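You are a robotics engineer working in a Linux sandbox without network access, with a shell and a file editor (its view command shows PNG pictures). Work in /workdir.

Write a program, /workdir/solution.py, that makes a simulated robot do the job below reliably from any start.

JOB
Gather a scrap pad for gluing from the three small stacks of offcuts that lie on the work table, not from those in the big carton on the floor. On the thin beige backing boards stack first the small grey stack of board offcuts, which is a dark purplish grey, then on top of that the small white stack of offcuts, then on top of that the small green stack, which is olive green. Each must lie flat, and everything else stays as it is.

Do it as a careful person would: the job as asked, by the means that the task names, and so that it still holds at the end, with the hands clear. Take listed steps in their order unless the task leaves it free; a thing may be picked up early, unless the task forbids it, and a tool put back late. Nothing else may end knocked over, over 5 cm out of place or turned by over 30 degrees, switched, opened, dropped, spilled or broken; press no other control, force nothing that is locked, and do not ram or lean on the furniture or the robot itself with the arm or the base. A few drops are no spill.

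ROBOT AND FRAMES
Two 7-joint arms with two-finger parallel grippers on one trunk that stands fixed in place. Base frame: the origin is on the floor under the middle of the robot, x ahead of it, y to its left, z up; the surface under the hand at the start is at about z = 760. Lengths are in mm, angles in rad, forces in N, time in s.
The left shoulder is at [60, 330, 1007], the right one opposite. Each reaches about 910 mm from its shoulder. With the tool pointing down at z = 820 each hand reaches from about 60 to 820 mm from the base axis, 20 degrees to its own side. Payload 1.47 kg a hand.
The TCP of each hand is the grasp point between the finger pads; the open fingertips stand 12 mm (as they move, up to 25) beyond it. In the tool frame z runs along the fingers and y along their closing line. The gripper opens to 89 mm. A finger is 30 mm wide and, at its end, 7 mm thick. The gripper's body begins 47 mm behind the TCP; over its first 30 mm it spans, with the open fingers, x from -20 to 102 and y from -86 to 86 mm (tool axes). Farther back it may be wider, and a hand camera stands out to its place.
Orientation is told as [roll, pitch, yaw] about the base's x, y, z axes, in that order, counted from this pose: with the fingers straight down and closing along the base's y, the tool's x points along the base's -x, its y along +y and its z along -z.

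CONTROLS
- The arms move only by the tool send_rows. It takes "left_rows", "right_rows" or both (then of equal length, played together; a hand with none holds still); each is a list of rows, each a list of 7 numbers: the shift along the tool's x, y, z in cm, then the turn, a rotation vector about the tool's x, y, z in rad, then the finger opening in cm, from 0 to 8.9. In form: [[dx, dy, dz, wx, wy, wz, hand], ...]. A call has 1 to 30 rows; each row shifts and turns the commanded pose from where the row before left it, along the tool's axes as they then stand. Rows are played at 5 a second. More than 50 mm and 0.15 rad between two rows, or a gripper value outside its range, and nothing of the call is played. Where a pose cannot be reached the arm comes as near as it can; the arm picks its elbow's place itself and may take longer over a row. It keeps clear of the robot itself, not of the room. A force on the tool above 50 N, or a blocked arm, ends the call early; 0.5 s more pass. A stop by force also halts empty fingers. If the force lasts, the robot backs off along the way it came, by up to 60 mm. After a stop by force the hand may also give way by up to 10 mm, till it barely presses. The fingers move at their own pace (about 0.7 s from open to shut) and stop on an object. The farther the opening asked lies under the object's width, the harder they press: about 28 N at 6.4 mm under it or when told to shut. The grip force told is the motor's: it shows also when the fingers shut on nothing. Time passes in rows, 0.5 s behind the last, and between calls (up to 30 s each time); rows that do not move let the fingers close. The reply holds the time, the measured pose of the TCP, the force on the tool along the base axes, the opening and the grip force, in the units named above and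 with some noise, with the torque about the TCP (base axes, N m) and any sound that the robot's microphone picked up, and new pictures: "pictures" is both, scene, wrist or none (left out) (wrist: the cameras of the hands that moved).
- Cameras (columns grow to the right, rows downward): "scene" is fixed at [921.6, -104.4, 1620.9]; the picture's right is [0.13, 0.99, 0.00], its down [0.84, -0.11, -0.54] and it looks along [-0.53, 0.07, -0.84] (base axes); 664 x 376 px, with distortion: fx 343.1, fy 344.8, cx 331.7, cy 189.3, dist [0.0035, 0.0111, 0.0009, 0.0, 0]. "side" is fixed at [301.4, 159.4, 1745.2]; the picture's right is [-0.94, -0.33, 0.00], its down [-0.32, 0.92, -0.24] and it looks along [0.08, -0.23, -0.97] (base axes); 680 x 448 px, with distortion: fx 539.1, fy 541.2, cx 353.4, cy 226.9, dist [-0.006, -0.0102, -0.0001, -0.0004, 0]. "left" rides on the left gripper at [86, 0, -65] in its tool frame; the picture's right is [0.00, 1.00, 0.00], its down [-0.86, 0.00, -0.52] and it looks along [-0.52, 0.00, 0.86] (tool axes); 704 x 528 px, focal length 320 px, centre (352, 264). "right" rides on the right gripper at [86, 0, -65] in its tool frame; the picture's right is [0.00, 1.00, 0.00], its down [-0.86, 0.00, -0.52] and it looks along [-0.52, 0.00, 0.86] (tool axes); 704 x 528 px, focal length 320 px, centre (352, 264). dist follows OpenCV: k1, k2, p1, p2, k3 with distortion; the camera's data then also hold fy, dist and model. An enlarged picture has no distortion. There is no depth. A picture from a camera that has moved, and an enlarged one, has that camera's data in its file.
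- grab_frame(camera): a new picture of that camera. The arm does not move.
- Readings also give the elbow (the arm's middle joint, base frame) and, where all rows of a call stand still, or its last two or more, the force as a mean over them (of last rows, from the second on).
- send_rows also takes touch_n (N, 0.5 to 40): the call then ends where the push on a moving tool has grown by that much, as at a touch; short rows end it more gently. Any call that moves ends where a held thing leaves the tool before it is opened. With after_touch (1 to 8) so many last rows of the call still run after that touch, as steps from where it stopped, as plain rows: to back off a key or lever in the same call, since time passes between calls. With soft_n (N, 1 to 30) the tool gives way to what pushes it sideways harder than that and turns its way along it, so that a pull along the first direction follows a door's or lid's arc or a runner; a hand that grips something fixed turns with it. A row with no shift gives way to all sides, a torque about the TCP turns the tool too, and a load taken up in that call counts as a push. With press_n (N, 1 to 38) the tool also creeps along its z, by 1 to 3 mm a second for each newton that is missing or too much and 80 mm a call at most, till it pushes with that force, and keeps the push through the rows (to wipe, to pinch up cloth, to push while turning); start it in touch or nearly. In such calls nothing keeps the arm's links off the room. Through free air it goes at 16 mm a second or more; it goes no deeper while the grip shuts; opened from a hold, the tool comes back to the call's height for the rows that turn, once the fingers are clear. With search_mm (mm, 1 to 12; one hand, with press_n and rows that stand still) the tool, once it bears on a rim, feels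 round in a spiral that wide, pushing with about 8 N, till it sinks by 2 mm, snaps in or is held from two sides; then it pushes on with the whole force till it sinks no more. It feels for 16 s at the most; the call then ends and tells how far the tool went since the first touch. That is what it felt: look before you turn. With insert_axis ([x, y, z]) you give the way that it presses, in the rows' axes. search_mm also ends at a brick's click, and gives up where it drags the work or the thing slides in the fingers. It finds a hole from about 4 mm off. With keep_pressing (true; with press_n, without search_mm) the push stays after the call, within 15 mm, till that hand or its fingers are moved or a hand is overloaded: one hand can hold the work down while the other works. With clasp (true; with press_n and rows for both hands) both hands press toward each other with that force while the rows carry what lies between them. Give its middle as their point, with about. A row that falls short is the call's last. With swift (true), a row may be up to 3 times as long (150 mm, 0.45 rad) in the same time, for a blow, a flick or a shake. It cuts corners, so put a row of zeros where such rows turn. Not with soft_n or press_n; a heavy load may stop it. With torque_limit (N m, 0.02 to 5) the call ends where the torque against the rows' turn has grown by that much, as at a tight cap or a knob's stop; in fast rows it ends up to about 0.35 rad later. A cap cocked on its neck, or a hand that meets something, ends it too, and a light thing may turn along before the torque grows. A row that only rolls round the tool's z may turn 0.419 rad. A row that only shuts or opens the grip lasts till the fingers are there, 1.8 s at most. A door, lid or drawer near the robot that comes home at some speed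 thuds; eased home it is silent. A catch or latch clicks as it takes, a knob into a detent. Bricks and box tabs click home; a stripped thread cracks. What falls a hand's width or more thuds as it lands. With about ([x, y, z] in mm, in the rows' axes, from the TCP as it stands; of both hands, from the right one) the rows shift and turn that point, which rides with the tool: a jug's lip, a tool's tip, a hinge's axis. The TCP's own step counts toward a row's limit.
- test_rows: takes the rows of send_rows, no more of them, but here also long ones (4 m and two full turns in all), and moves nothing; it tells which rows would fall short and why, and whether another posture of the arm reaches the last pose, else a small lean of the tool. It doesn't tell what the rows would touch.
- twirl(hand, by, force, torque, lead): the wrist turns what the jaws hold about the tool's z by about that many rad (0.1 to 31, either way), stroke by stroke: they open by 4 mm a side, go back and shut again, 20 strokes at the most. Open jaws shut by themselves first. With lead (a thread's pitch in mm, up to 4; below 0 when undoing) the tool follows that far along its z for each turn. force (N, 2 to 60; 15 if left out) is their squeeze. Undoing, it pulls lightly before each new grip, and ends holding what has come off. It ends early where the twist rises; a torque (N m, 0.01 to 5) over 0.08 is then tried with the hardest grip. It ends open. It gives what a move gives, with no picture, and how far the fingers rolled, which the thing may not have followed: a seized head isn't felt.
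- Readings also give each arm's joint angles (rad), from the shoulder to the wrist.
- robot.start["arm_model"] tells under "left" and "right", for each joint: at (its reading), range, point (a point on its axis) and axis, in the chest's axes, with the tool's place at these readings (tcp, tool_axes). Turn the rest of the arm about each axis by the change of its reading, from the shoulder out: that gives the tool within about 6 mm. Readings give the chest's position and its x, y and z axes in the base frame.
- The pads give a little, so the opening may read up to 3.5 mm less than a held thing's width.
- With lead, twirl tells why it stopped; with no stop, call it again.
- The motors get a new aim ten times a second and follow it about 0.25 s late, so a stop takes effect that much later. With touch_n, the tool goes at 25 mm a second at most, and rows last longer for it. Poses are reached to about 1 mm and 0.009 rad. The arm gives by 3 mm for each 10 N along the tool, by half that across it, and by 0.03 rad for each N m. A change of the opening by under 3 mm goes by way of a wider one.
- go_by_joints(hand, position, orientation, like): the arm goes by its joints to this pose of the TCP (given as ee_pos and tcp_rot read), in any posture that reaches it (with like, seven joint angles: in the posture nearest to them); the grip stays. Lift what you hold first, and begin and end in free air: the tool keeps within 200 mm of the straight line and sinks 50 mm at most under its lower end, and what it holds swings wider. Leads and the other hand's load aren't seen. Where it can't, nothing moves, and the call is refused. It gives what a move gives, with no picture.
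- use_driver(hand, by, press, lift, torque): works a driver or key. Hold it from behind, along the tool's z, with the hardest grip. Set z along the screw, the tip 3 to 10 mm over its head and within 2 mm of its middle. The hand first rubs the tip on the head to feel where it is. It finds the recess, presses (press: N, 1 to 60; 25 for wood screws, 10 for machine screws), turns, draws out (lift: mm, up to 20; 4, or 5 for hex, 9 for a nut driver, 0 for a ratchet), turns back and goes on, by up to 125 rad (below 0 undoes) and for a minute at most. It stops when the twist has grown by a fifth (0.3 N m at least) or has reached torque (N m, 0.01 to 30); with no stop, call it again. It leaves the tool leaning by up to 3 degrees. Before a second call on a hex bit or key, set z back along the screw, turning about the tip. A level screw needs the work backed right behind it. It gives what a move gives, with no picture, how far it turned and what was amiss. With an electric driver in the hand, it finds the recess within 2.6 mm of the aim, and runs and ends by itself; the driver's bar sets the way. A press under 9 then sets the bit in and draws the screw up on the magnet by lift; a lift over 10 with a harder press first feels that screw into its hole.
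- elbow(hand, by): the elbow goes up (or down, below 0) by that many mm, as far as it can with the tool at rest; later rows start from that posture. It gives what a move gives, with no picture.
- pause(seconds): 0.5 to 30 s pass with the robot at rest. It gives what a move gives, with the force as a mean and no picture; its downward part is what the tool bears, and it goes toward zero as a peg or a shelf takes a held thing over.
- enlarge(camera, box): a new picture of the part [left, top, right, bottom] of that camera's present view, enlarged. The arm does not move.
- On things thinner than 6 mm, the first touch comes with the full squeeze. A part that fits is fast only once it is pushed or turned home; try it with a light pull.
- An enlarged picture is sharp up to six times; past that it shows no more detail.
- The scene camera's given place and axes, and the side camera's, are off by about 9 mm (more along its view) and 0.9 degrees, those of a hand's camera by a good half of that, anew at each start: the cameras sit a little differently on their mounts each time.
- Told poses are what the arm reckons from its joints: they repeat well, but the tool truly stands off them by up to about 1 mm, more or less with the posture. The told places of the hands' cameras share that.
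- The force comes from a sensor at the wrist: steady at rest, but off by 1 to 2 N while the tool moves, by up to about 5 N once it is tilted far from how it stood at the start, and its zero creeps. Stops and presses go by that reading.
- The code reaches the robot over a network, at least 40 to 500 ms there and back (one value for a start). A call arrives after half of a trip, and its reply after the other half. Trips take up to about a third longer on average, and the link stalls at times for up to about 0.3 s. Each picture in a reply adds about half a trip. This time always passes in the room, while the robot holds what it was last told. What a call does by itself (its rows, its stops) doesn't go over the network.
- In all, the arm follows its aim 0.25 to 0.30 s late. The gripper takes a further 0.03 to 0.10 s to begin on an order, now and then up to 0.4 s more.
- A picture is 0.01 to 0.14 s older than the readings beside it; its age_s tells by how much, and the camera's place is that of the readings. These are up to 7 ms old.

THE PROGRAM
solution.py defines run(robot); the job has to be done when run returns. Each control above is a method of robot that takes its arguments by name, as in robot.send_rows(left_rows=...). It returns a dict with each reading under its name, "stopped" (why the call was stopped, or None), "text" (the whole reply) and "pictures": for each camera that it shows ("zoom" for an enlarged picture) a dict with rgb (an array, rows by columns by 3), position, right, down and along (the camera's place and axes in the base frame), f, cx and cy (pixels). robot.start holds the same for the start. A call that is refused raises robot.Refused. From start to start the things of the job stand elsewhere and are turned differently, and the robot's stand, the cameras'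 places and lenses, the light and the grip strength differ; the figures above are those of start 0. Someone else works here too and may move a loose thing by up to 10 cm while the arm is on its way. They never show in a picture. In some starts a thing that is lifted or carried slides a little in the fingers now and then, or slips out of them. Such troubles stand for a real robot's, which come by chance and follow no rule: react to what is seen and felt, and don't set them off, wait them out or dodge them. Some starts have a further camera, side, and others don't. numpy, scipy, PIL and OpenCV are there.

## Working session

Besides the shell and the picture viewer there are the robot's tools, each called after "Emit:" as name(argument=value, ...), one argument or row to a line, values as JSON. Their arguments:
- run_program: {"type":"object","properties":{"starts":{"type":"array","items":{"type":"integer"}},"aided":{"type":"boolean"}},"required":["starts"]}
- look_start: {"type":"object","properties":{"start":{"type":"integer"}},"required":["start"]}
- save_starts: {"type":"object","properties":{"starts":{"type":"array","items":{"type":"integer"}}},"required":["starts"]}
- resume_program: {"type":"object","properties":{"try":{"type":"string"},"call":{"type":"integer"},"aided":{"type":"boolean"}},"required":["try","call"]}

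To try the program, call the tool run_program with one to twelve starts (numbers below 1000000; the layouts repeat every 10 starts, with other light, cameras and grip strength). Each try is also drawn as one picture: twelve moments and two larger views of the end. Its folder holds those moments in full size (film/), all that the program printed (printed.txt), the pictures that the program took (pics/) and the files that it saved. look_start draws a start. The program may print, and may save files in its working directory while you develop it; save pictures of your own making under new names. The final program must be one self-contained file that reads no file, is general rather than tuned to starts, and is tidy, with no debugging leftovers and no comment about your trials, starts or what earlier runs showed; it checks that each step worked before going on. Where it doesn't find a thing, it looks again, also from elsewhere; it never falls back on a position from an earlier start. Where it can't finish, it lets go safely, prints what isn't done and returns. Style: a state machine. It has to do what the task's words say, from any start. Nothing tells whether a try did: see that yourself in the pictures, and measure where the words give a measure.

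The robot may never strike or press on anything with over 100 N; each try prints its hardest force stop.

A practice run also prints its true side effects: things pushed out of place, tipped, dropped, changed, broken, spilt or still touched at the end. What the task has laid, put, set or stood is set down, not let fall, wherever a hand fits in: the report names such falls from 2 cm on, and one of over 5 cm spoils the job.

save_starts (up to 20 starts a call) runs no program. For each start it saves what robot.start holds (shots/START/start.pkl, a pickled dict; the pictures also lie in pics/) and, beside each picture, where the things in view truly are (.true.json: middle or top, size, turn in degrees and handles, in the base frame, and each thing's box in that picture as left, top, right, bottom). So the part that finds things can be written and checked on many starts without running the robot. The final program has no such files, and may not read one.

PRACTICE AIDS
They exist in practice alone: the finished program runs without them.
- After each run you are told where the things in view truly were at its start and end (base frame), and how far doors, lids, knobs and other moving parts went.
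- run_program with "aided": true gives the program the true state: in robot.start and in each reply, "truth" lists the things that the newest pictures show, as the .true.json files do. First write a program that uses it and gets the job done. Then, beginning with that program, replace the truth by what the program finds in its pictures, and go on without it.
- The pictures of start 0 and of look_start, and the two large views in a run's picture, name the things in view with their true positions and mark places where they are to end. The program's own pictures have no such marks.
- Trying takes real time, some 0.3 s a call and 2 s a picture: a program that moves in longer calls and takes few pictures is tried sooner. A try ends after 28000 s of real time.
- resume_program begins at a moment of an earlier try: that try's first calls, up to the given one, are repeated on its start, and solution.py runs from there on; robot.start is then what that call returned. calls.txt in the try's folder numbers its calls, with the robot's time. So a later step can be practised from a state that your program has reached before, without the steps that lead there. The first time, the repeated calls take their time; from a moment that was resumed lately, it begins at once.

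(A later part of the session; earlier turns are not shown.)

View /workdir/dev/m_scene.png

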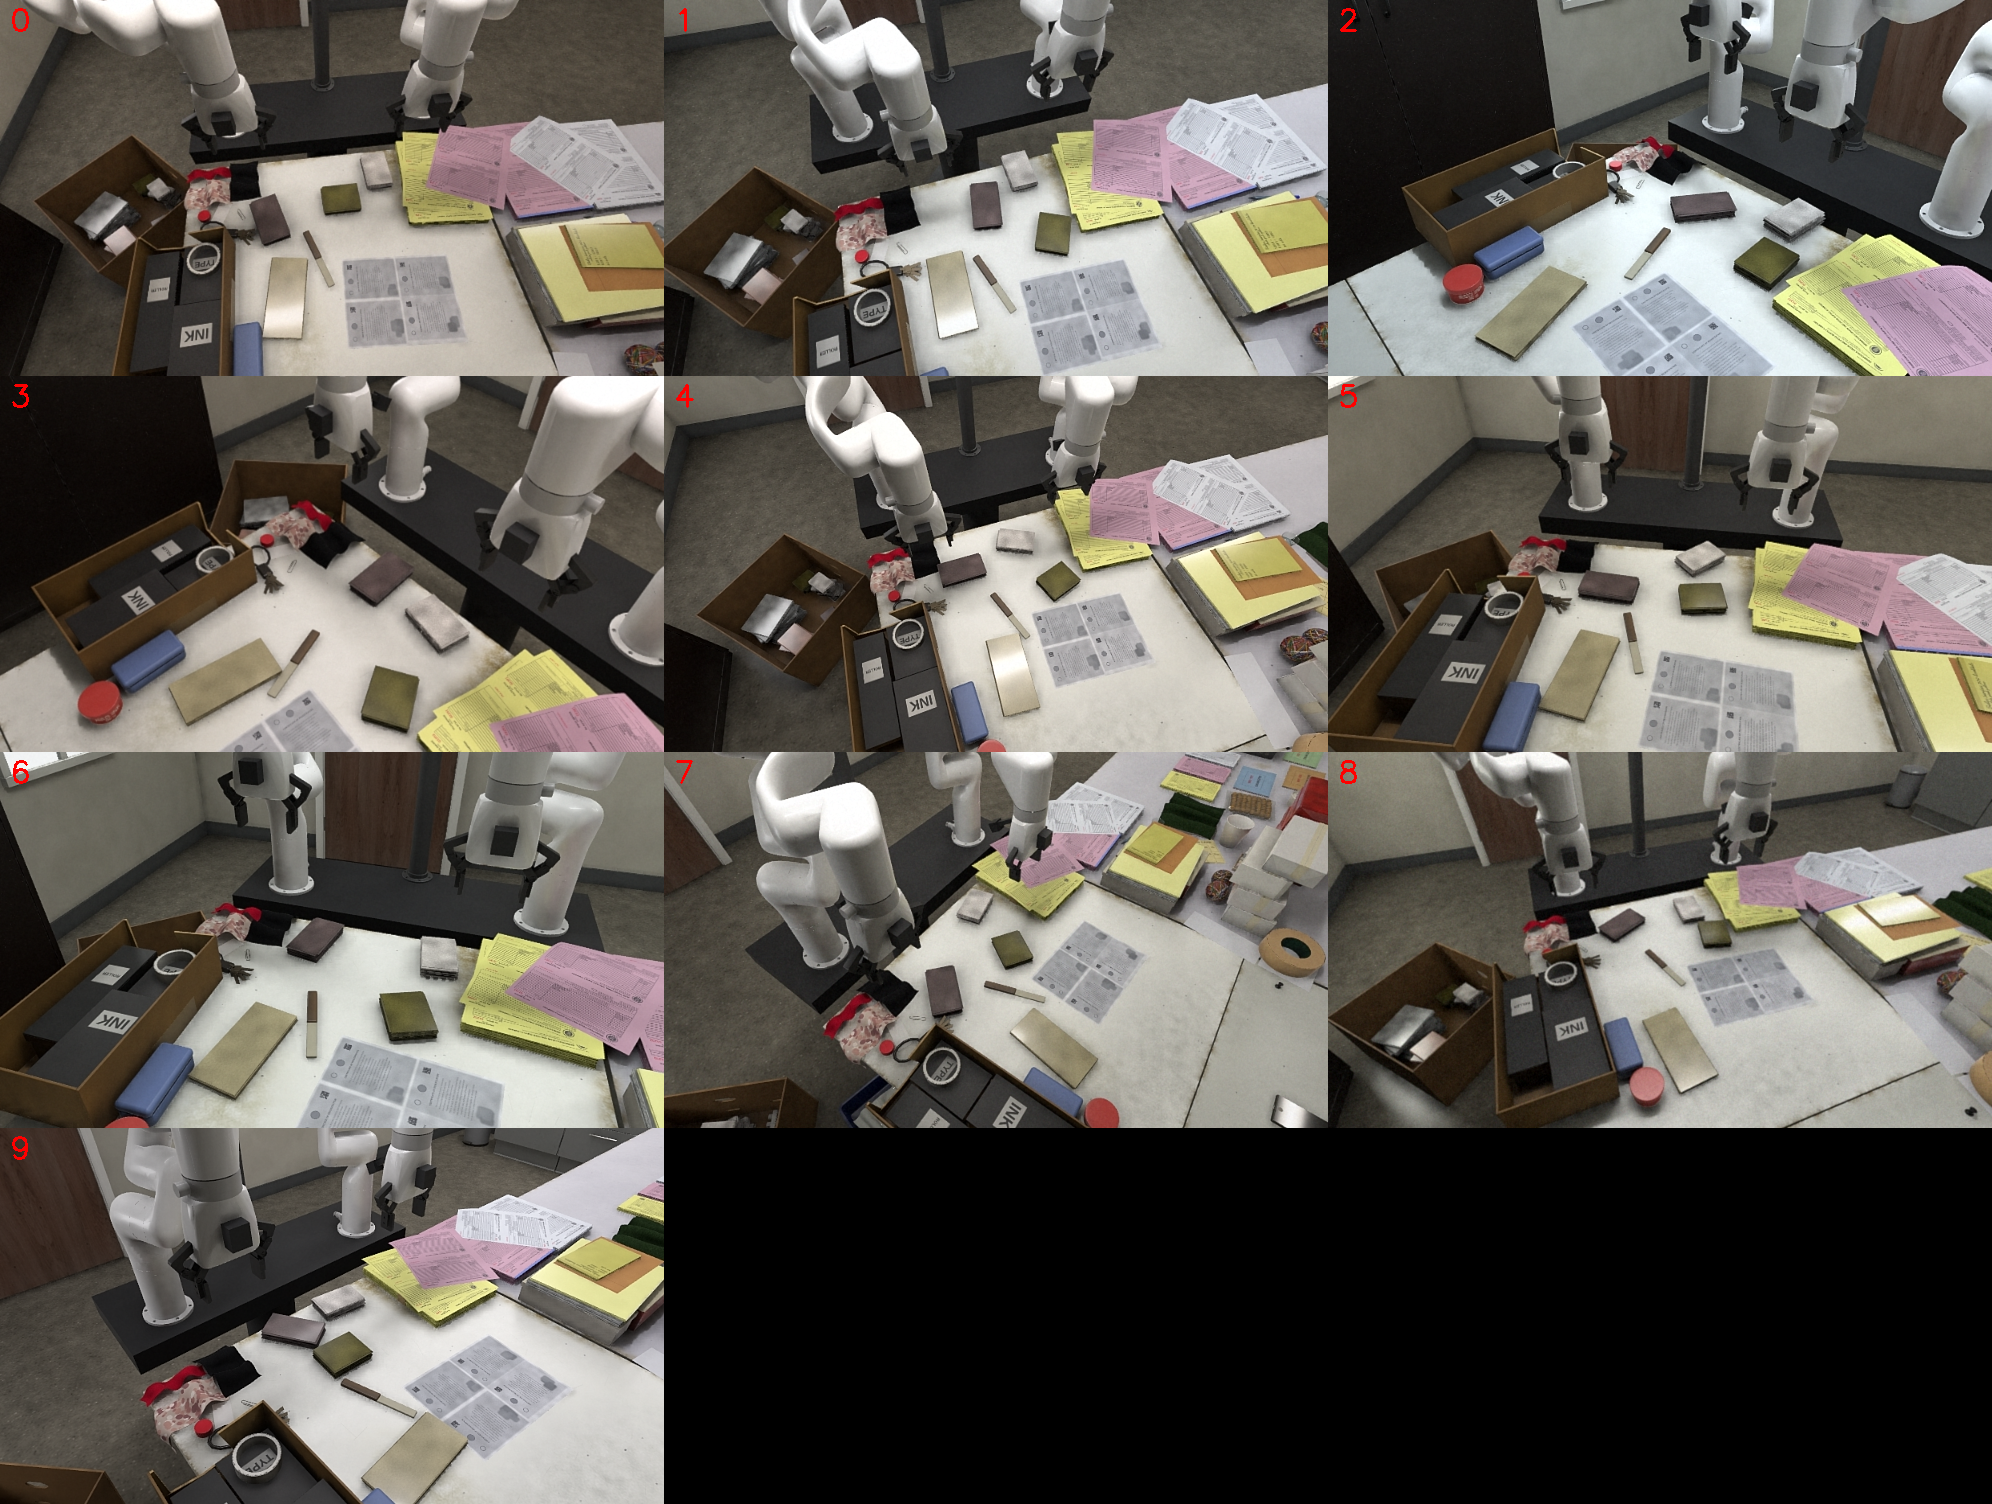

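View /workdir/dev/m_right.png

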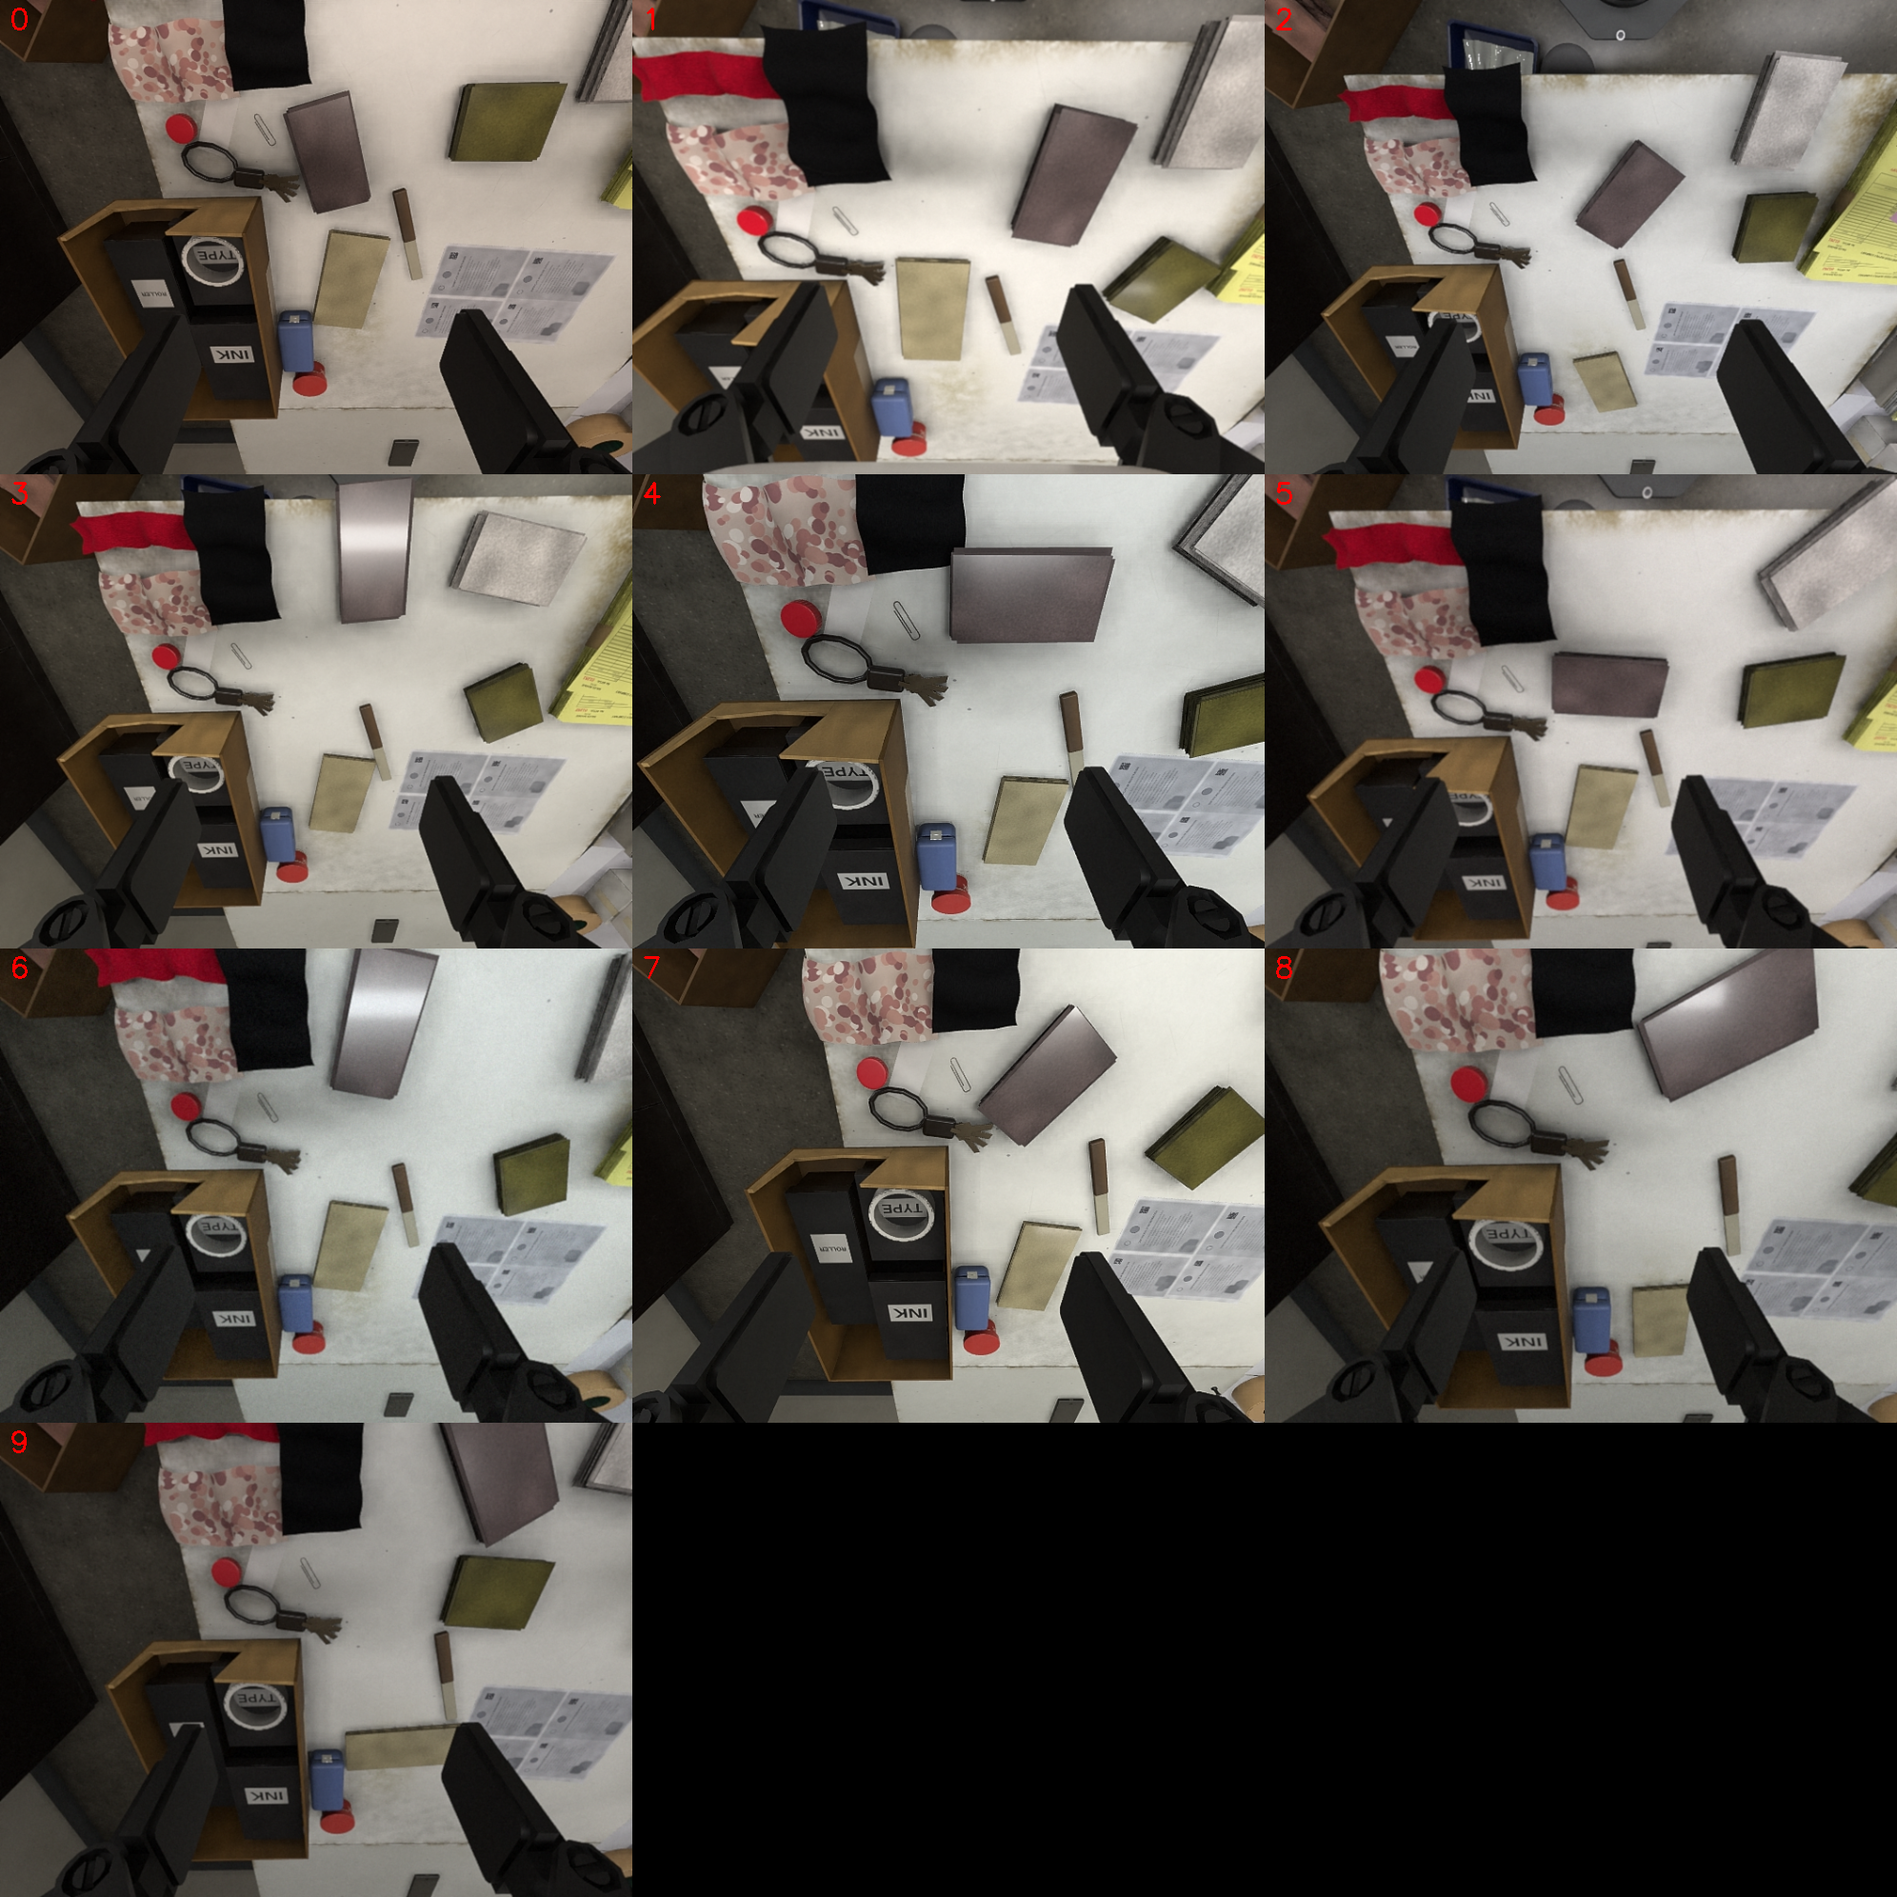

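```bash
cd /workdir; cat > dev/kin.py <<'E'
import numpy as np, pickle, json, glob
from scipy.spatial.transform import Rotation as Rot
def load(s): return pickle.load(open(f'/workdir/shots/{s}/start.pkl','rb'))
def truth(s):
    seen={}
    for f in glob.glob(f'/workdir/shots/{s}/pics/*.true.json'):
        for o in json.load(open(f))['things']: seen.setdefault(o['name'],o)
    return seen
E
python3 - <<'E'
import sys; sys.path.insert(0,'/workdir/dev')
from kin import *
np.set_printoptions(precision=2,suppress=True,linewidth=160)
d=load(0)
for a in ['left','right']:
    m=d['arm_model'][a]; P=np.array(m['point']); print(a,np.linalg.norm(np.diff(P,axis=0),axis=1), np.linalg.norm(P[3]-P[1]), np.array(m['tcp'])-P[5])
for s in range(10):
    t=truth(s); out=[]
    for n in ['backing board stack','grey board offcut stack','white offcut stack','green offcut stack']:
        o=t[n]; c=np.array(o['centre'][:2]); ya=o['yaw']+(90 if o['size'][1]>o['size'][0] else 0)
        r=c-[60,-330]; l=c-[60,330]
        out.append('%s R%4.0f/%4.0f L%4.0f/%4.0f'%(n[:5],np.linalg.norm(r),(ya-np.degrees(np.arctan2(r[1],r[0]))+90)%180-90,np.linalg.norm(l),(ya-np.degrees(np.arctan2(l[1],l[0]))+90)%180-90))
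    print(s,' | '.join(out))
for s in range(20):
    d=load(s)
    for a in ['left','right']:
        p=d['pictures'][a]; R=Rot.from_euler('xyz',d[a+'_tcp_rot']).as_matrix()@np.diag([-1,1,-1])
        print(s,a,R.T@(p['position']-d[a+'_ee_pos']),R.T@p['along'],p['f'],p.get('dist'),end=' | ')
    print()
names=set()
for s in range(20): names|=set(truth(s))
print(names)
E
```

```text
left [  0.   293.01  52.48 351.2    0.   123.23] 297.66647443069564 [  67.8  -35.6 -246.6]
right [  0.   292.97  52.46 351.2    0.   123.12] 297.6409078067059 [  53.2   54.3 -246.7]
0 backi R 624/ -23 L 789/  31 | grey  R 414/  -2 L 668/  69 | white R 520/ -57 L 352/  40 | green R 481/  48 L 491/ -47
1 backi R 638/ -19 L 771/  36 | grey  R 526/ -50 L 527/  28 | white R 561/ -54 L 394/  31 | green R 719/ -68 L 572/  -8
2 backi R 855/  -1 L 907/  43 | grey  R 470/ -70 L 550/  10 | white R 520/ -62 L 358/  33 | green R 641/ -45 L 468/  26
3 backi R 711/ -24 L 836/  26 | grey  R 360/ -31 L 540/  61 | white R 474/  28 L 421/ -57 | green R 643/ -10 L 546/  56
4 backi R 744/ -19 L 856/  29 | grey  R 418/  69 L 642/ -37 | white R 482/  19 L 467/ -73 | green R 659/  70 L 571/ -45
5 backi R 673/ -22 L 828/  29 | grey  R 448/  65 L 652/ -44 | white R 470/  80 L 403/  -2 | green R 574/  57 L 508/ -48
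6 backi R 624/ -23 L 789/  31 | grey  R 323/ -41 L 565/  51 | white R 510/ -51 L 347/  48 | green R 610/ -19 L 525/  51
7 backi R 684/ -18 L 862/  31 | grey  R 378/ -54 L 684/  16 | white R 448/  48 L 391/ -28 | green R 529/ -67 L 570/   7
8 backi R 770/  -4 L 923/  41 | grey  R 335/ -85 L 616/  -3 | white R 470/ -53 L 438/  40 | green R 585/ -55 L 529/  17
9 backi R 726/  83 L 878/ -49 | grey  R 352/   2 L 568/ -89 | white R 440/  34 L 443/ -49 | green R 485/  60 L 622/ -48
0 left [ 86.27   0.6  -64.77] [-0.52  0.    0.86] 320.2 None | 0 right [ 86.77   0.07 -64.67] [-0.52  0.    0.86] 320.2 None | 
1 left [ 83.1   -0.32 -60.58] [-0.52  0.    0.86] 320.2 None | 1 right [ 86.17  -0.17 -64.87] [-0.52  0.    0.86] 320.2 None | 
2 left [ 87.3   0.2 -64.9] [-0.52  0.    0.86] 320.2 None | 2 right [ 86.7  -0.1 -65. ] [-0.52  0.    0.86] 320.2 None | 
3 left [ 86.5   -0.57 -64.8 ] [-0.52 -0.    0.85] 320.2 None | 3 right [ 86.47   0.1  -64.97] [-0.52 -0.    0.86] 320.2 None | 
4 left [ 86.1    0.36 -64.7 ] [-0.51  0.    0.86] 320.2 None | 4 right [ 86.43   0.43 -65.03] [-0.52  0.    0.86] 320.2 None | 
5 left [ 86.4    0.43 -64.8 ] [-0.52  0.    0.86] 320.2 None | 5 right [ 86.5   0.1 -64.9] [-0.52  0.    0.86] 320.2 None | 
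6 left [ 87.2   -0.27 -64.8 ] [-0.52 -0.    0.86] 320.2 None | 6 right [ 86.87  -0.4  -64.97] [-0.52  0.    0.86] 320.2 None | 
7 left [ 87.2   -0.43 -64.6 ] [-0.52  0.    0.86] 320.2 None | 7 right [ 86.6  -0.2 -64.7] [-0.52  0.    0.86] 320.2 None | 
8 left [ 85.8   0.7 -64.9] [-0.52 -0.    0.85] 320.2 None | 8 right [ 86.14   0.23 -64.89] [-0.52 -0.    0.85] 320.2 None | 
9 left [ 85.8   0.4 -65.1] [-0.52 -0.    0.86] 320.2 None | 9 right [ 86.1   0.1 -65.2] [-0.52 -0.    0.86] 320.2 None | 
10 left [ 86.5   0.7 -64.7] [-0.52  0.    0.86] 320.2 None | 10 right [ 86.3   0.5 -65. ] [-0.52  0.    0.86] 320.2 None | 
11 left [ 85.8  -0.5 -64.8] [-0.52  0.    0.86] 320.2 None | 11 right [ 86.   -0.1 -64.5] [-0.52  0.    0.86] 320.2 None | 
12 left [ 85.6    0.07 -64.5 ] [-0.52  0.    0.86] 320.2 None | 12 right [ 86.   -0.1 -64.5] [-0.52  0.    0.86] 320.2 None | 
13 left [ 86.83  -0.73 -64.73] [-0.52  0.    0.85] 320.2 None | 13 right [ 86.4   -0.53 -64.8 ] [-0.52  0.    0.85] 320.2 None | 
14 left [ 86.8   -0.43 -64.9 ] [-0.52 -0.    0.86] 320.2 None | 14 right [ 86.5   -0.51 -64.8 ] [-0.52  0.    0.86] 320.2 None | 
15 left [ 86.   -0.7 -64.6] [-0.52  0.    0.86] 320.2 None | 15 right [ 86.27  -0.34 -64.87] [-0.52  0.    0.86] 320.2 None | 
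16 left [ 85.73  -0.43 -64.63] [-0.52  0.    0.85] 320.2 None | 16 right [ 86.07  -0.4  -64.97] [-0.52  0.    0.86] 320.2 None | 
17 left [ 86.4  -0.9 -65. ] [-0.52  0.    0.86] 320.2 None | 17 right [ 86.33  -0.3  -64.73] [-0.52  0.    0.86] 320.2 None | 
18 left [ 86.93  -0.2  -64.63] [-0.52  0.    0.86] 320.2 None | 18 right [ 86.6   -0.24 -65.1 ] [-0.52  0.    0.86] 320.2 None | 
19 left [ 85.6   0.6 -64.8] [-0.52  0.    0.86] 320.2 None | 19 right [ 86.1    0.16 -65.  ] [-0.52  0.    0.86] 320.2 None | 
{'grey board offcut stack', 'key bunch', 'yellow invoice sheet 01253', 'white offcut stack', 'red bottle cap', 'green offcut stack', 'yellow invoice sheet 01252', 'black rag', 'yellow invoice sheet 01255', 'black type box lid', 'yellow invoice sheet 01251', 'flowered rag', 'folding stick', 'yellow invoice sheet 01256', 'key', 'banded yellow invoice bundle 01257', 'white tape roll', 'banded yellow invoice bundle 01401', 'backing board stack', 'white paper slip', 'yellow invoice sheet 01254', 'paper clip', 'red rag', 'black type box'}
```

```bash
cd /workdir; cat > solution.py <<'E'
import numpy as np, pickle, time
from scipy.spatial.transform import Rotation as Rot
R0=np.diag([-1.,1,-1])
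def ori(yaw,tilt=0.):
    # tilt>0: fingers lean toward the camera's side
    return Rot.from_euler('ZY',[yaw,tilt]).as_matrix()@R0
def rpy(R): return list(map(float,Rot.from_matrix(R@R0).as_euler('xyz')))
def pose(r,h): return np.array(r[h+'_ee_pos']), Rot.from_euler('xyz',r[h+'_tcp_rot']).as_matrix()@R0
def rows(p0,Ra,p1,Rb,w,step=40,rs=0.14):
    rv=Rot.from_matrix(Ra.T@Rb).as_rotvec(); n=int(max(1,np.ceil(np.linalg.norm(p1-p0)/step),np.ceil(np.linalg.norm(rv)/rs)))
    out=[]; R=Ra
    for i in range(n):
        out.append([*map(float,R.T@(p1-p0)/n/10),*map(float,rv/n),w/10]); R=R@Rot.from_rotvec(rv/n).as_matrix()
    return out
def run(robot):
    r=robot.start; log=[]
    def mv(h,p,R,w=89,**k):
        nonlocal r
        rw=rows(*pose(r,h),np.array(p,float),R,w,**({'step':k.pop('step')} if 'step' in k else {}))
        for i in range(0,len(rw),30):
            r=robot.send_rows(**{h+'_rows':rw[i:i+30]},**k)
        print('mv',h,p,'->',r[h+'_ee_pos'],r[h+'_tcp_rot'],r[h+'_joint angles'],r[h+'_elbow'],r['stopped'],r['time'],r[h+'_ft_force'],r[h+'_gripper_width'],r[h+'_finger_force'])
    def snap(c,tag):
        g=robot.grab_frame(camera=c); log.append((tag,c,g)); return g
    T={o['name']:o for o in r['truth']} if isinstance(r['truth'],list) else {o['name']:o for o in r['truth']['things']}
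    mv('left',[330,430,1080],ori(0))
    mv('right',[350,-330,1080],ori(0))
    g=snap('scene','clear'); print(list(g.keys())); print(g['text'])
    g=robot.enlarge(camera='scene',box=[200,100,450,350]); log.append(('zoom','zoom',g)); print(g['text'])
    mv('right',[400,-60,1080],ori(0,0.3)); snap('right','s1')
    mv('right',[560,-150,1050],ori(0,0.2)); snap('right','s2')
    t=robot.test_rows(right_rows=rows(*pose(r,'right'),np.array([900,-70,800.]),ori(0),89,step=150,rs=1)); print(t)
    mv('right',[480,-120,1000],ori(-1.57,0)); snap('right','s3')
    mv('right',[480,-120,1000],ori(-3.14,0)); snap('right','s4')
    mv('right',[620,-120,1000],ori(-3.14,0.5)); snap('right','s5')
    for n in ['white offcut stack','green offcut stack','grey board offcut stack']:
        o=T[n]; ya=np.radians(o['yaw']+(90 if o['size'][1]>o['size'][0] else 0)); ya=(ya+3.14+np.pi/2-0.5)%np.pi-np.pi/2-3.14+0.5
        c=np.array(o['centre'])
        mv('right',[c[0],c[1],900],ori(ya,0.5)); snap('right',n[:5]+'_hi')
        mv('right',[c[0],c[1],835],ori(ya,0.5)); snap('right',n[:5]+'_lo')
        mv('right',[c[0],c[1],900],ori(ya,0.5))
    mv('right',[c[0],c[1],790],ori(ya,0.5),touch_n=8); snap('right','at')
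    mv('right',[c[0],c[1],760],ori(ya,0.5),touch_n=4,step=3)
    mv('right',[c[0],c[1],787],ori(ya,0.5))
    r=robot.send_rows(right_rows=[[0,0,0,0,0,0,0]]); print(r['text']); snap('right','shut')
    mv('right',[c[0],c[1],850],ori(ya,0.5),w=0); snap('right','held')
    print(robot.pause(seconds=1)['text'])
    mv('right',[c[0],c[1],795],ori(ya,0.5),w=0)
    mv('right',[c[0],c[1],780],ori(ya,0.5),w=0,touch_n=4,step=2)
    r=robot.send_rows(right_rows=[[0,0,0,0,0,0,8.9]]); print(r['text'])
    mv('right',[c[0],c[1],900],ori(ya,0.5))
    pickle.dump(log,open('log.pkl','wb'))
E
```

```text
(no output)
```

Emit:
run_program(
  starts=[2],
  aided=true,
)

```text
start 2: the program ran to its end; ended at 50 s after 43 calls; force stops 0; side effects: none; picture: runs/002_start2/film.png
truly, at the start (base frame, mm): grey board offcut stack middle [446.0, -62.0, 771.0], turned -35.0 degrees; backing board stack middle [874.0, -69.0, 765.0], turned 107.0 degrees; white offcut stack middle [341.0, 108.0, 773.0], turned -5.0 degrees; green offcut stack middle [490.0, 146.0, 771.0], turned -87.0 degrees; yellow invoice sheet 01256 middle [439.0, 337.0, 783.0], its own corners [[311.0, 458.0, 783.0], [290.0, 243.0, 783.0], [568.0, 216.0, 783.0], [588.0, 431.0, 783.0]], 100% lying open; yellow invoice sheet 01255 middle [438.0, 338.0, 783.0], its own corners [[309.0, 458.0, 783.0], [290.0, 243.0, 783.0], [568.0, 218.0, 783.0], [586.0, 433.0, 783.0]], 100% lying open; yellow invoice sheet 01254 middle [439.0, 339.0, 784.0], its own corners [[310.0, 459.0, 784.0], [290.0, 244.0, 784.0], [568.0, 218.0, 784.0], [588.0, 434.0, 784.0]], 100% lying open; yellow invoice sheet 01253 middle [439.0, 340.0, 784.0], its own corners [[309.0, 459.0, 784.0], [291.0, 243.0, 784.0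], [569.0, 221.0, 784.0], [587.0, 436.0, 784.0]], 100% lying open; yellow invoice sheet 01252 middle [440.0, 342.0, 784.0], its own corners [[308.0, 459.0, 784.0], [293.0, 244.0, 784.0], [572.0, 224.0, 784.0], [587.0, 440.0, 784.0]], 100% lying open; banded yellow invoice bundle 01257 middle [438.0, 337.0, 777.0], turned -96.0 degrees; yellow invoice sheet 01251 middle [409.0, 346.0, 784.0], its own corners [[300.0, 484.0, 784.0], [248.0, 275.0, 777.0], [518.0, 208.0, 785.0], [570.0, 417.0, 785.0]], 100% lying open; banded yellow invoice bundle 01401 middle [439.0, 338.0, 766.0], turned -96.0 degrees; black rag middle [360.0, -228.0, 772.0], its own corners [[291.0, -275.0, 763.0], [431.0, -271.0, 764.0], [424.0, -180.0, 761.0], [287.0, -189.0, 757.0]], 67% lying open; paper clip middle [473.0, -240.0, 761.0], turned -150.0 degrees; key middle [534.0, -225.0, 771.0], turned to 0.0 degrees (shut 0.0, open 40.0); key middle [539.0, -225.0, 768.0], turned to 0.0 degrees (shut 0.0, open 60.0)
truly, at the end (base frame, mm): grey board offcut stack middle [374.0, -32.0, 771.0], turned -28.0 degrees; backing board stack middle [874.0, -69.0, 765.0], turned 107.0 degrees; white offcut stack middle [341.0, 108.0, 773.0], turned -5.0 degrees; green offcut stack middle [490.0, 146.0, 771.0], turned -87.0 degrees; folding stick middle [628.0, -39.0, 764.0], turned -72.0 degrees; key middle [534.0, -225.0, 771.0], turned to 0.0 degrees (shut 0.0, open 40.0); black rag middle [360.0, -228.0, 772.0], its own corners [[291.0, -275.0, 763.0], [431.0, -271.0, 764.0], [424.0, -180.0, 761.0], [287.0, -189.0, 757.0]], 67% lying open; paper clip middle [473.0, -240.0, 761.0], turned -150.0 degrees; key middle [539.0, -225.0, 768.0], turned to 0.0 degrees (shut 0.0, open 60.0); key middle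 [545.0, -227.0, 765.0], turned to 0.0 degrees (shut 0.0, open 80.0); key middle [549.0, -231.0, 762.0], turned to 0.0 degrees (shut 0.0, open 100.0); key bunch middle [518.0, -295.0, 768.0], turned -108.0 degrees; white paper slip middle [466.0, -296.0, 760.0], its own corners [[438.0, -265.0, 760.0], [425.0, -299.0, 760.0], [494.0, -327.0, 760.0], [508.0, -293.0, 760.0]], 100% lying open; pink invoice sheet 01251 middle [392.0, 446.0, 784.0], its own corners [[317.0, 606.0, 785.0], [222.0, 413.0, 765.0], [467.0, 286.0, 785.0], [565.0, 479.0, 783.0]], 100% lying open; red bottle cap middle [470.0, -338.0, 767.0], turned -90.0 degrees; white tape roll middle [621.0, -309.0, 821.0], turned -90.0 degrees
truly, parts that move: key turns from 0 (shut) to 40 (open) degrees: 0 at the start, 0 to 0 on the way, 0 at the end; key turns from 0 (shut) to 60 (open) degrees: 0 at the start, 0 to 0 on the way, 0 at the end; key turns from 0 (shut) to 80 (open) degrees: 0 at the start, 0 to 0 on the way, 0 at the end; key turns from 0 (shut) to 100 (open) degrees: 0 at the start, 0 to 0 on the way, 0 at the end; blue case lid turns from 0 (shut) to 110 (open) degrees: -0 at the start, -0 to -0 on the way, -0 at the end
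, -0.691, 0.731, 1.916] [118.1, -250.1, 1288.1] None 43.2 [0.3, -0.1, -0.1] 28.3 18.7
time: 44.9
left_ee_pos: [329.7, 429.6, 1079.7]
left_tcp_rot: [0.0, 0.0, 0.0]
left_ft_force: [0.0, -0.4, -0.1]
left_mean force: [-0.04, -0.27, -0.13]
left_ft_torque: [0.06, 0.0, 0.0]
left_gripper_width: 88.8
left_finger_force: 0.2
left_joint angles: [0.665, -0.888, -0.613, 2.253, -0.464, 1.667, -2.943]
left_elbow: [-79.1, 477.0, 1225.0]
right_ee_pos: [444.7, -63.4, 844.9]
right_tcp_rot: [0.016, 0.506, 2.54]
right_ft_force: [-0.2, 0.0, 0.0]
right_mean force: [0.0, -0.01, 0.03]
right_ft_torque: [0.01, -0.01, 0.02]
right_gripper_width: 28.3
right_finger_force: 18.9
right_joint angles: [1.138, 0.168, -0.367, 2.292, -0.689, 0.733, 1.915]
right_elbow: [118.1, -250.1, 1288.1]
chest position: [-0.1, 0.0, 1007.0]
chest axes: [[1.0, 0.0, 0.0], [0.0, 1.0, 0.0], [0.0, 0.0, 1.0]]
mv right [np.float64(446.0), np.float64(-62.0), 795] -> [445.4, -62.3, 794.8] [-0.003, 0.501, 2.527] [1.122, 0.293, -0.372, 2.306, -0.74, 0.592, 2.011] [133.9, -220.0, 1273.2] None 45.8 [0.3, -0.1, 0.1] 28.3 19.2
mv right [np.float64(446.0), np.float64(-62.0), 780] -> [446.3, -61.8, 792.9] [-0.001, 0.501, 2.529] [1.119, 0.3, -0.372, 2.3, -0.738, 0.588, 2.011] [135.1, -218.0, 1272.0] stopped in row 3 (right hand): the force on the tool changed by as much as was asked; the commanded pose now lies on the row's line, as far along as the tool got 47.1 [-0.3, 0.0, 0.0] 28.3 19.0
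time: 48.2
left_ee_pos: [329.7, 429.7, 1079.7]
left_tcp_rot: [0.0, 0.0, 0.0]
left_ft_force: [0.1, -0.3, -0.1]
left_mean force: [0.07, -0.27, -0.13]
left_ft_torque: [0.04, 0.0, 0.0]
left_gripper_width: 88.8
left_finger_force: 0.0
left_joint angles: [0.665, -0.888, -0.613, 2.253, -0.464, 1.667, -2.943]
left_elbow: [-79.1, 477.0, 1225.0]
right_ee_pos: [446.3, -59.9, 795.1]
right_tcp_rot: [-0.005, 0.499, 2.527]
right_ft_force: [0.6, 1.8, 3.7]
right_mean force: [0.15, 0.89, 2.21]
right_ft_torque: [-0.05, 0.1, -0.01]
right_gripper_width: 88.4
right_finger_force: 0.0
right_joint angles: [1.119, 0.297, -0.37, 2.299, -0.735, 0.59, 2.005]
right_elbow: [135.0, -218.9, 1272.9]
right joints allow a turn about the tool's z of: [2.269, -5.236]
chest position: [-0.1, 0.0, 1007.0]
chest axes: [[1.0, 0.0, 0.0], [0.0, 1.0, -0.0001], [0.0, 0.0001, 1.0]]
mv right [np.float64(446.0), np.float64(-62.0), 900] -> [445.6, -63.6, 897.8] [0.005, 0.5, 2.533] [1.121, 0.052, -0.335, 2.258, -0.648, 0.859, 1.836] [104.0, -279.0, 1297.1] None 49.6 [-0.1, 0.0, -0.1] 88.8 0.0
```

```bash
cd /workdir; ls runs/002_start2 runs/002_start2/pics | head -60; grep -v "^left\|^right_\|^chest" runs/002_start2/printed.txt | sed 's/np.float64//g' | cut -c1-900 | head -70; cat runs/002_start2/calls.txt | cut -c1-150 | head -8
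```

```text
runs/002_start2:
calls.txt
film
film.png
log.pkl
pics
printed.txt
solution.py

runs/002_start2/pics:
000_left.json
000_left.png
000_right.json
000_right.png
000_scene.json
000_scene.png
000_side.json
000_side.png
003_scene.json
003_scene.png
004_zoom.json
004_zoom.png
006_right.json
006_right.png
008_right.json
008_right.png
012_right.json
012_right.png
014_right.json
014_right.png
016_right.json
016_right.png
019_right.json
019_right.png
021_right.json
021_right.png
024_right.json
024_right.png
027_right.json
027_right.png
030_right.json
030_right.png
032_right.json
032_right.png
036_right.json
036_right.png
041_right.json
041_right.png
043_right.json
043_right.png
mv left [330, 430, 1080] -> [329.3, 430.3, 1079.7] [-0.004, -0.002, -0.002] [0.663, -0.894, -0.614, 2.255, -0.464, 1.665, -2.943] [-80.0, 477.9, 1224.0] None 2.2 [-0.3, -0.3, 0.0] 88.8 0.1
mv right [350, -330, 1080] -> [350.0, -329.4, 1080.2] [0.0, 0.0, 0.0] [0.648, -0.73, -0.426, 2.269, -0.279, 1.557, -2.815] [-54.0, -444.0, 1257.0] None 4.8 [-0.2, -0.1, 0.0] 88.8 0.1
['stopped', 'text', 'taken', 'truth', 'pictures']
taken
1.52 times; it has an f, cx and cy of its own
mv right [400, -60, 1080] -> [399.4, -60.0, 1080.2] [-0.002, 0.302, -0.002] [0.852, 0.066, -0.288, 1.62, 0.178, 1.716, -2.576] [116.8, -288.0, 1295.9] None 7.7 [0.2, 0.0, -0.1] 88.8 0.2
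mv right [560, -150, 1050] -> [561.3, -150.4, 1049.8] [0.002, 0.199, 0.003] [0.588, 0.393, -0.37, 1.288, 0.187, 1.679, -2.913] [201.0, -259.0, 1259.0] None 9.3 [0.1, -0.1, 0.2] 88.8 0.1
{'stopped': None, 'text': 'right hand would fall short: row 2, 3 (row 2: the arm is stretched; short by 120.0 mm and 0.052 rad; no clear posture reaches the last pose from here)', 'right hand would fall short': 'row 2, 3 (row 2: the arm is stretched; short by 120.0 mm and 0.052 rad; no clear posture reaches the last pose from here)', 'truth': [{'name': 'grey board offcut stack', 'centre': [446.0, -62.0, 771.0], 'size': [130.0, 70.0, 22.0], 'yaw': -35.0, 'tilt': 0, 'foot_top_z': [760.0, 782.0]}, {'name': 'backing board stack', 'centre': [874.0, -69.0, 765.0], 'size': [88.0, 190.0, 10.0], 'yaw': 107.0, 'tilt': 0, 'foot_top_z': [760.0, 770.0]}, {'name': 'white offcut stack', 'centre': [341.0, 108.0, 773.0], 'size': [110.0, 70.0, 26.0], 'yaw': -5.0, 'tilt': 0, 'foot_top_z': [760.0, 786.0]}, {'name': 'green offcut stack', 'centre': [490.0, 146.0, 771.0], 'size': [80.0, 100.0, 22.0], 'yaw': -8
mv right [480, -120, 1000] -> [479.2, -119.3, 1000.3] [0.002, -0.003, -1.571] [0.881, -0.024, -0.408, 1.97, -0.014, 1.194, -1.093] [101.9, -311.9, 1300.8] None 12.4 [0.2, -0.2, 0.0] 88.8 0.1
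mv right [480, -120, 1000] -> [480.7, -120.5, 1000.6] [-0.003, 0.004, -3.14] [0.819, -0.024, -0.354, 1.97, -0.007, 1.189, 0.464] [101.9, -311.9, 1300.8] None 15.4 [0.1, 0.1, 0.1] 88.8 0.1
mv right [620, -120, 1000] -> [619.3, -119.7, 999.1] [-0.002, 0.49, -3.14] [0.88, 0.134, -0.496, 1.979, -0.213, 0.6, 0.55] [132.9, -280.0, 1291.0] None 17.1 [-0.2, 0.1, -0.2] 88.8 0.0
mv right [(341.0), (108.0), 900] -> [341.3, 107.6, 898.4] [0.001, 0.505, 3.056] [1.285, 0.162, -0.138, 2.133, -0.663, 0.789, 1.698] [95.0, -237.0, 1288.1] None 19.7 [0.4, -0.3, -0.5] 88.8 0.0
mv right [(341.0), (108.0), 835] -> [341.5, 108.2, 834.6] [0.0, 0.496, 3.054] [1.325, 0.29, -0.204, 2.162, -0.717, 0.642, 1.794] [103.0, -202.9, 1273.0] None 20.9 [0.2, 0.0, -0.4] 88.8 0.0
mv right [(341.0), (108.0), 900] -> [340.1, 107.7, 900.0] [0.0, 0.504, 3.051] [1.321, 0.161, -0.173, 2.131, -0.653, 0.792, 1.698] [93.0, -237.1, 1288.2] None 22.0 [0.0, -0.1, -0.1] 88.8 0.1
mv right [(490.0), (146.0), 900] -> [490.2, 147.1, 900.3] [0.0, 0.499, -3.089] [1.077, 0.454, -0.175, 1.766, -0.503, 0.66, 1.237] [151.0, -179.9, 1248.1] None 23.7 [-0.2, -0.1, -0.1] 88.8 0.1
mv right [(490.0), (146.0), 835] -> [490.6, 145.7, 835.4] [0.0, 0.501, -3.091] [1.087, 0.56, -0.204, 1.801, -0.557, 0.529, 1.328] [162.1, -159.1, 1227.8] None 24.7 [0.1, 0.2, 0.2] 88.8 0.1
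mv right [(490.0), (146.0), 900] -> [489.0, 146.1, 898.7] [0.0, 0.497, -3.087] [1.072, 0.45, -0.171, 1.773, -0.508, 0.658, 1.241] [150.8, -181.1, 1248.0] None 25.8 [0.1, -0.1, -0.6] 88.8 0.1
mv right [(446.0), (-62.0), 900] -> [446.6, -62.1, 900.7] [-0.007, 0.499, 2.526] [1.103, 0.045, -0.318, 2.258, -0.653, 0.855, 1.841] [102.9, -281.1, 1297.1] None 27.6 [-0.1, 0.1, 0.1] 88.8 0.1
mv right [(446.0), (-62.0), 835] -> [447.0, -61.8, 834.7] [0.003, 0.499, 2.536] [1.08, 0.19, -0.318, 2.292, -0.707, 0.7, 1.934] [123.9, -245.9, 1285.1] None 28.6 [0.2, 0.2, 0.3] 88.8 0.0
mv right [(446.0), (-62.0), 900] -> [444.8, -61.9, 900.5] [0.002, 0.497, 2.536] [1.082, 0.045, -0.291, 2.258, -0.649, 0.862, 1.833] [102.8, -280.9, 1296.9] None 29.6 [0.0, 0.2, -0.2] 88.8 0.1
mv right [(446.0), (-62.0), 790] -> [446.4, -62.9, 799.6] [0.009, 0.503, 2.532] [1.136, 0.286, -0.386, 2.297, -0.721, 0.611, 1.986] [132.0, -221.0, 1274.1] stopped in row 3 (right hand): the force on the tool changed by as much as was asked; the commanded pose now lies on the row's line, as far along as the tool got 34.7 [-0.6, -0.1, 1.0] 88.8 0.2
mv right [(446.0), (-62.0), 760] -> [446.3, -62.9, 799.6] [0.007, 0.503, 2.531] [1.134, 0.286, -0.384, 2.299, -0.721, 0.611, 1.988] [132.0, -221.0, 1274.1] stopped in row 2 (right hand): the force on the tool changed by as much as was asked; the commanded pose now lies on the row's line, as far along as the tool got 35.8 [-0.5, -0.1, 0.8] 88.8 0.1
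mv right [(446.0), (-62.0), 787] -> [447.3, -62.5, 798.3] [0.028, 0.499, 2.539] [1.127, 0.298, -0.375, 2.281, -0.696, 0.628, 1.962] [134.1, -218.1, 1273.1] None 36.5 [-3.1, -6.1, 26.3] 89.2 0.3
time: 42.1
right joints allow a turn about the tool's z of: [2.269, -5.236]
mv right [(446.0), (-62.0), 850] -> [445.0, -63.4, 844.9] [0.014, 0.506, 2.54] [1.138, 0.168, -0.368, 2.292, -0.691, 0.731, 1.916] [118.1, -250.1, 1288.1] None 43.2 [0.3, -0.1, -0.1] 28.3 18.7
time: 44.9
mv right [(446.0), (-62.0), 795] -> [445.4, -62.3, 794.8] [-0.003, 0.501, 2.527] [1.122, 0.293, -0.372, 2.306, -0.74, 0.592, 2.011] [133.9, -220.0, 1273.2] None 45.8 [0.3, -0.1, 0.1] 28.3 19.2
mv right [(446.0), (-62.0), 780] -> [446.3, -61.8, 792.9] [-0.001, 0.501, 2.529] [1.119, 0.3, -0.372, 2.3, -0.738, 0.588, 2.011] [135.1, -218.0, 1272.0] stopped in row 3 (right hand): the force on the tool changed by as much as was asked; the commanded pose now lies on the row's line, as far along as the tool got 47.1 [-0.3, 0.0, 0.0] 28.3 19.0
time: 48.2
right joints allow a turn about the tool's z of: [2.269, -5.236]
mv right [(446.0), (-62.0), 900] -> [445.6, -63.6, 897.8] [0.005, 0.5, 2.533] [1.121, 0.052, -0.335, 2.258, -0.648, 0.859, 1.836] [104.0, -279.0, 1297.1] None 49.6 [-0.1, 0.0, -0.1] 88.8 0.0
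1 2.2 s send_rows
2 4.8 s send_rows
3 4.8 s grab_frame
4 4.9 s enlarge
5 7.7 s send_rows
6 7.7 s grab_frame
7 9.3 s send_rows
8 9.3 s grab_frame
```

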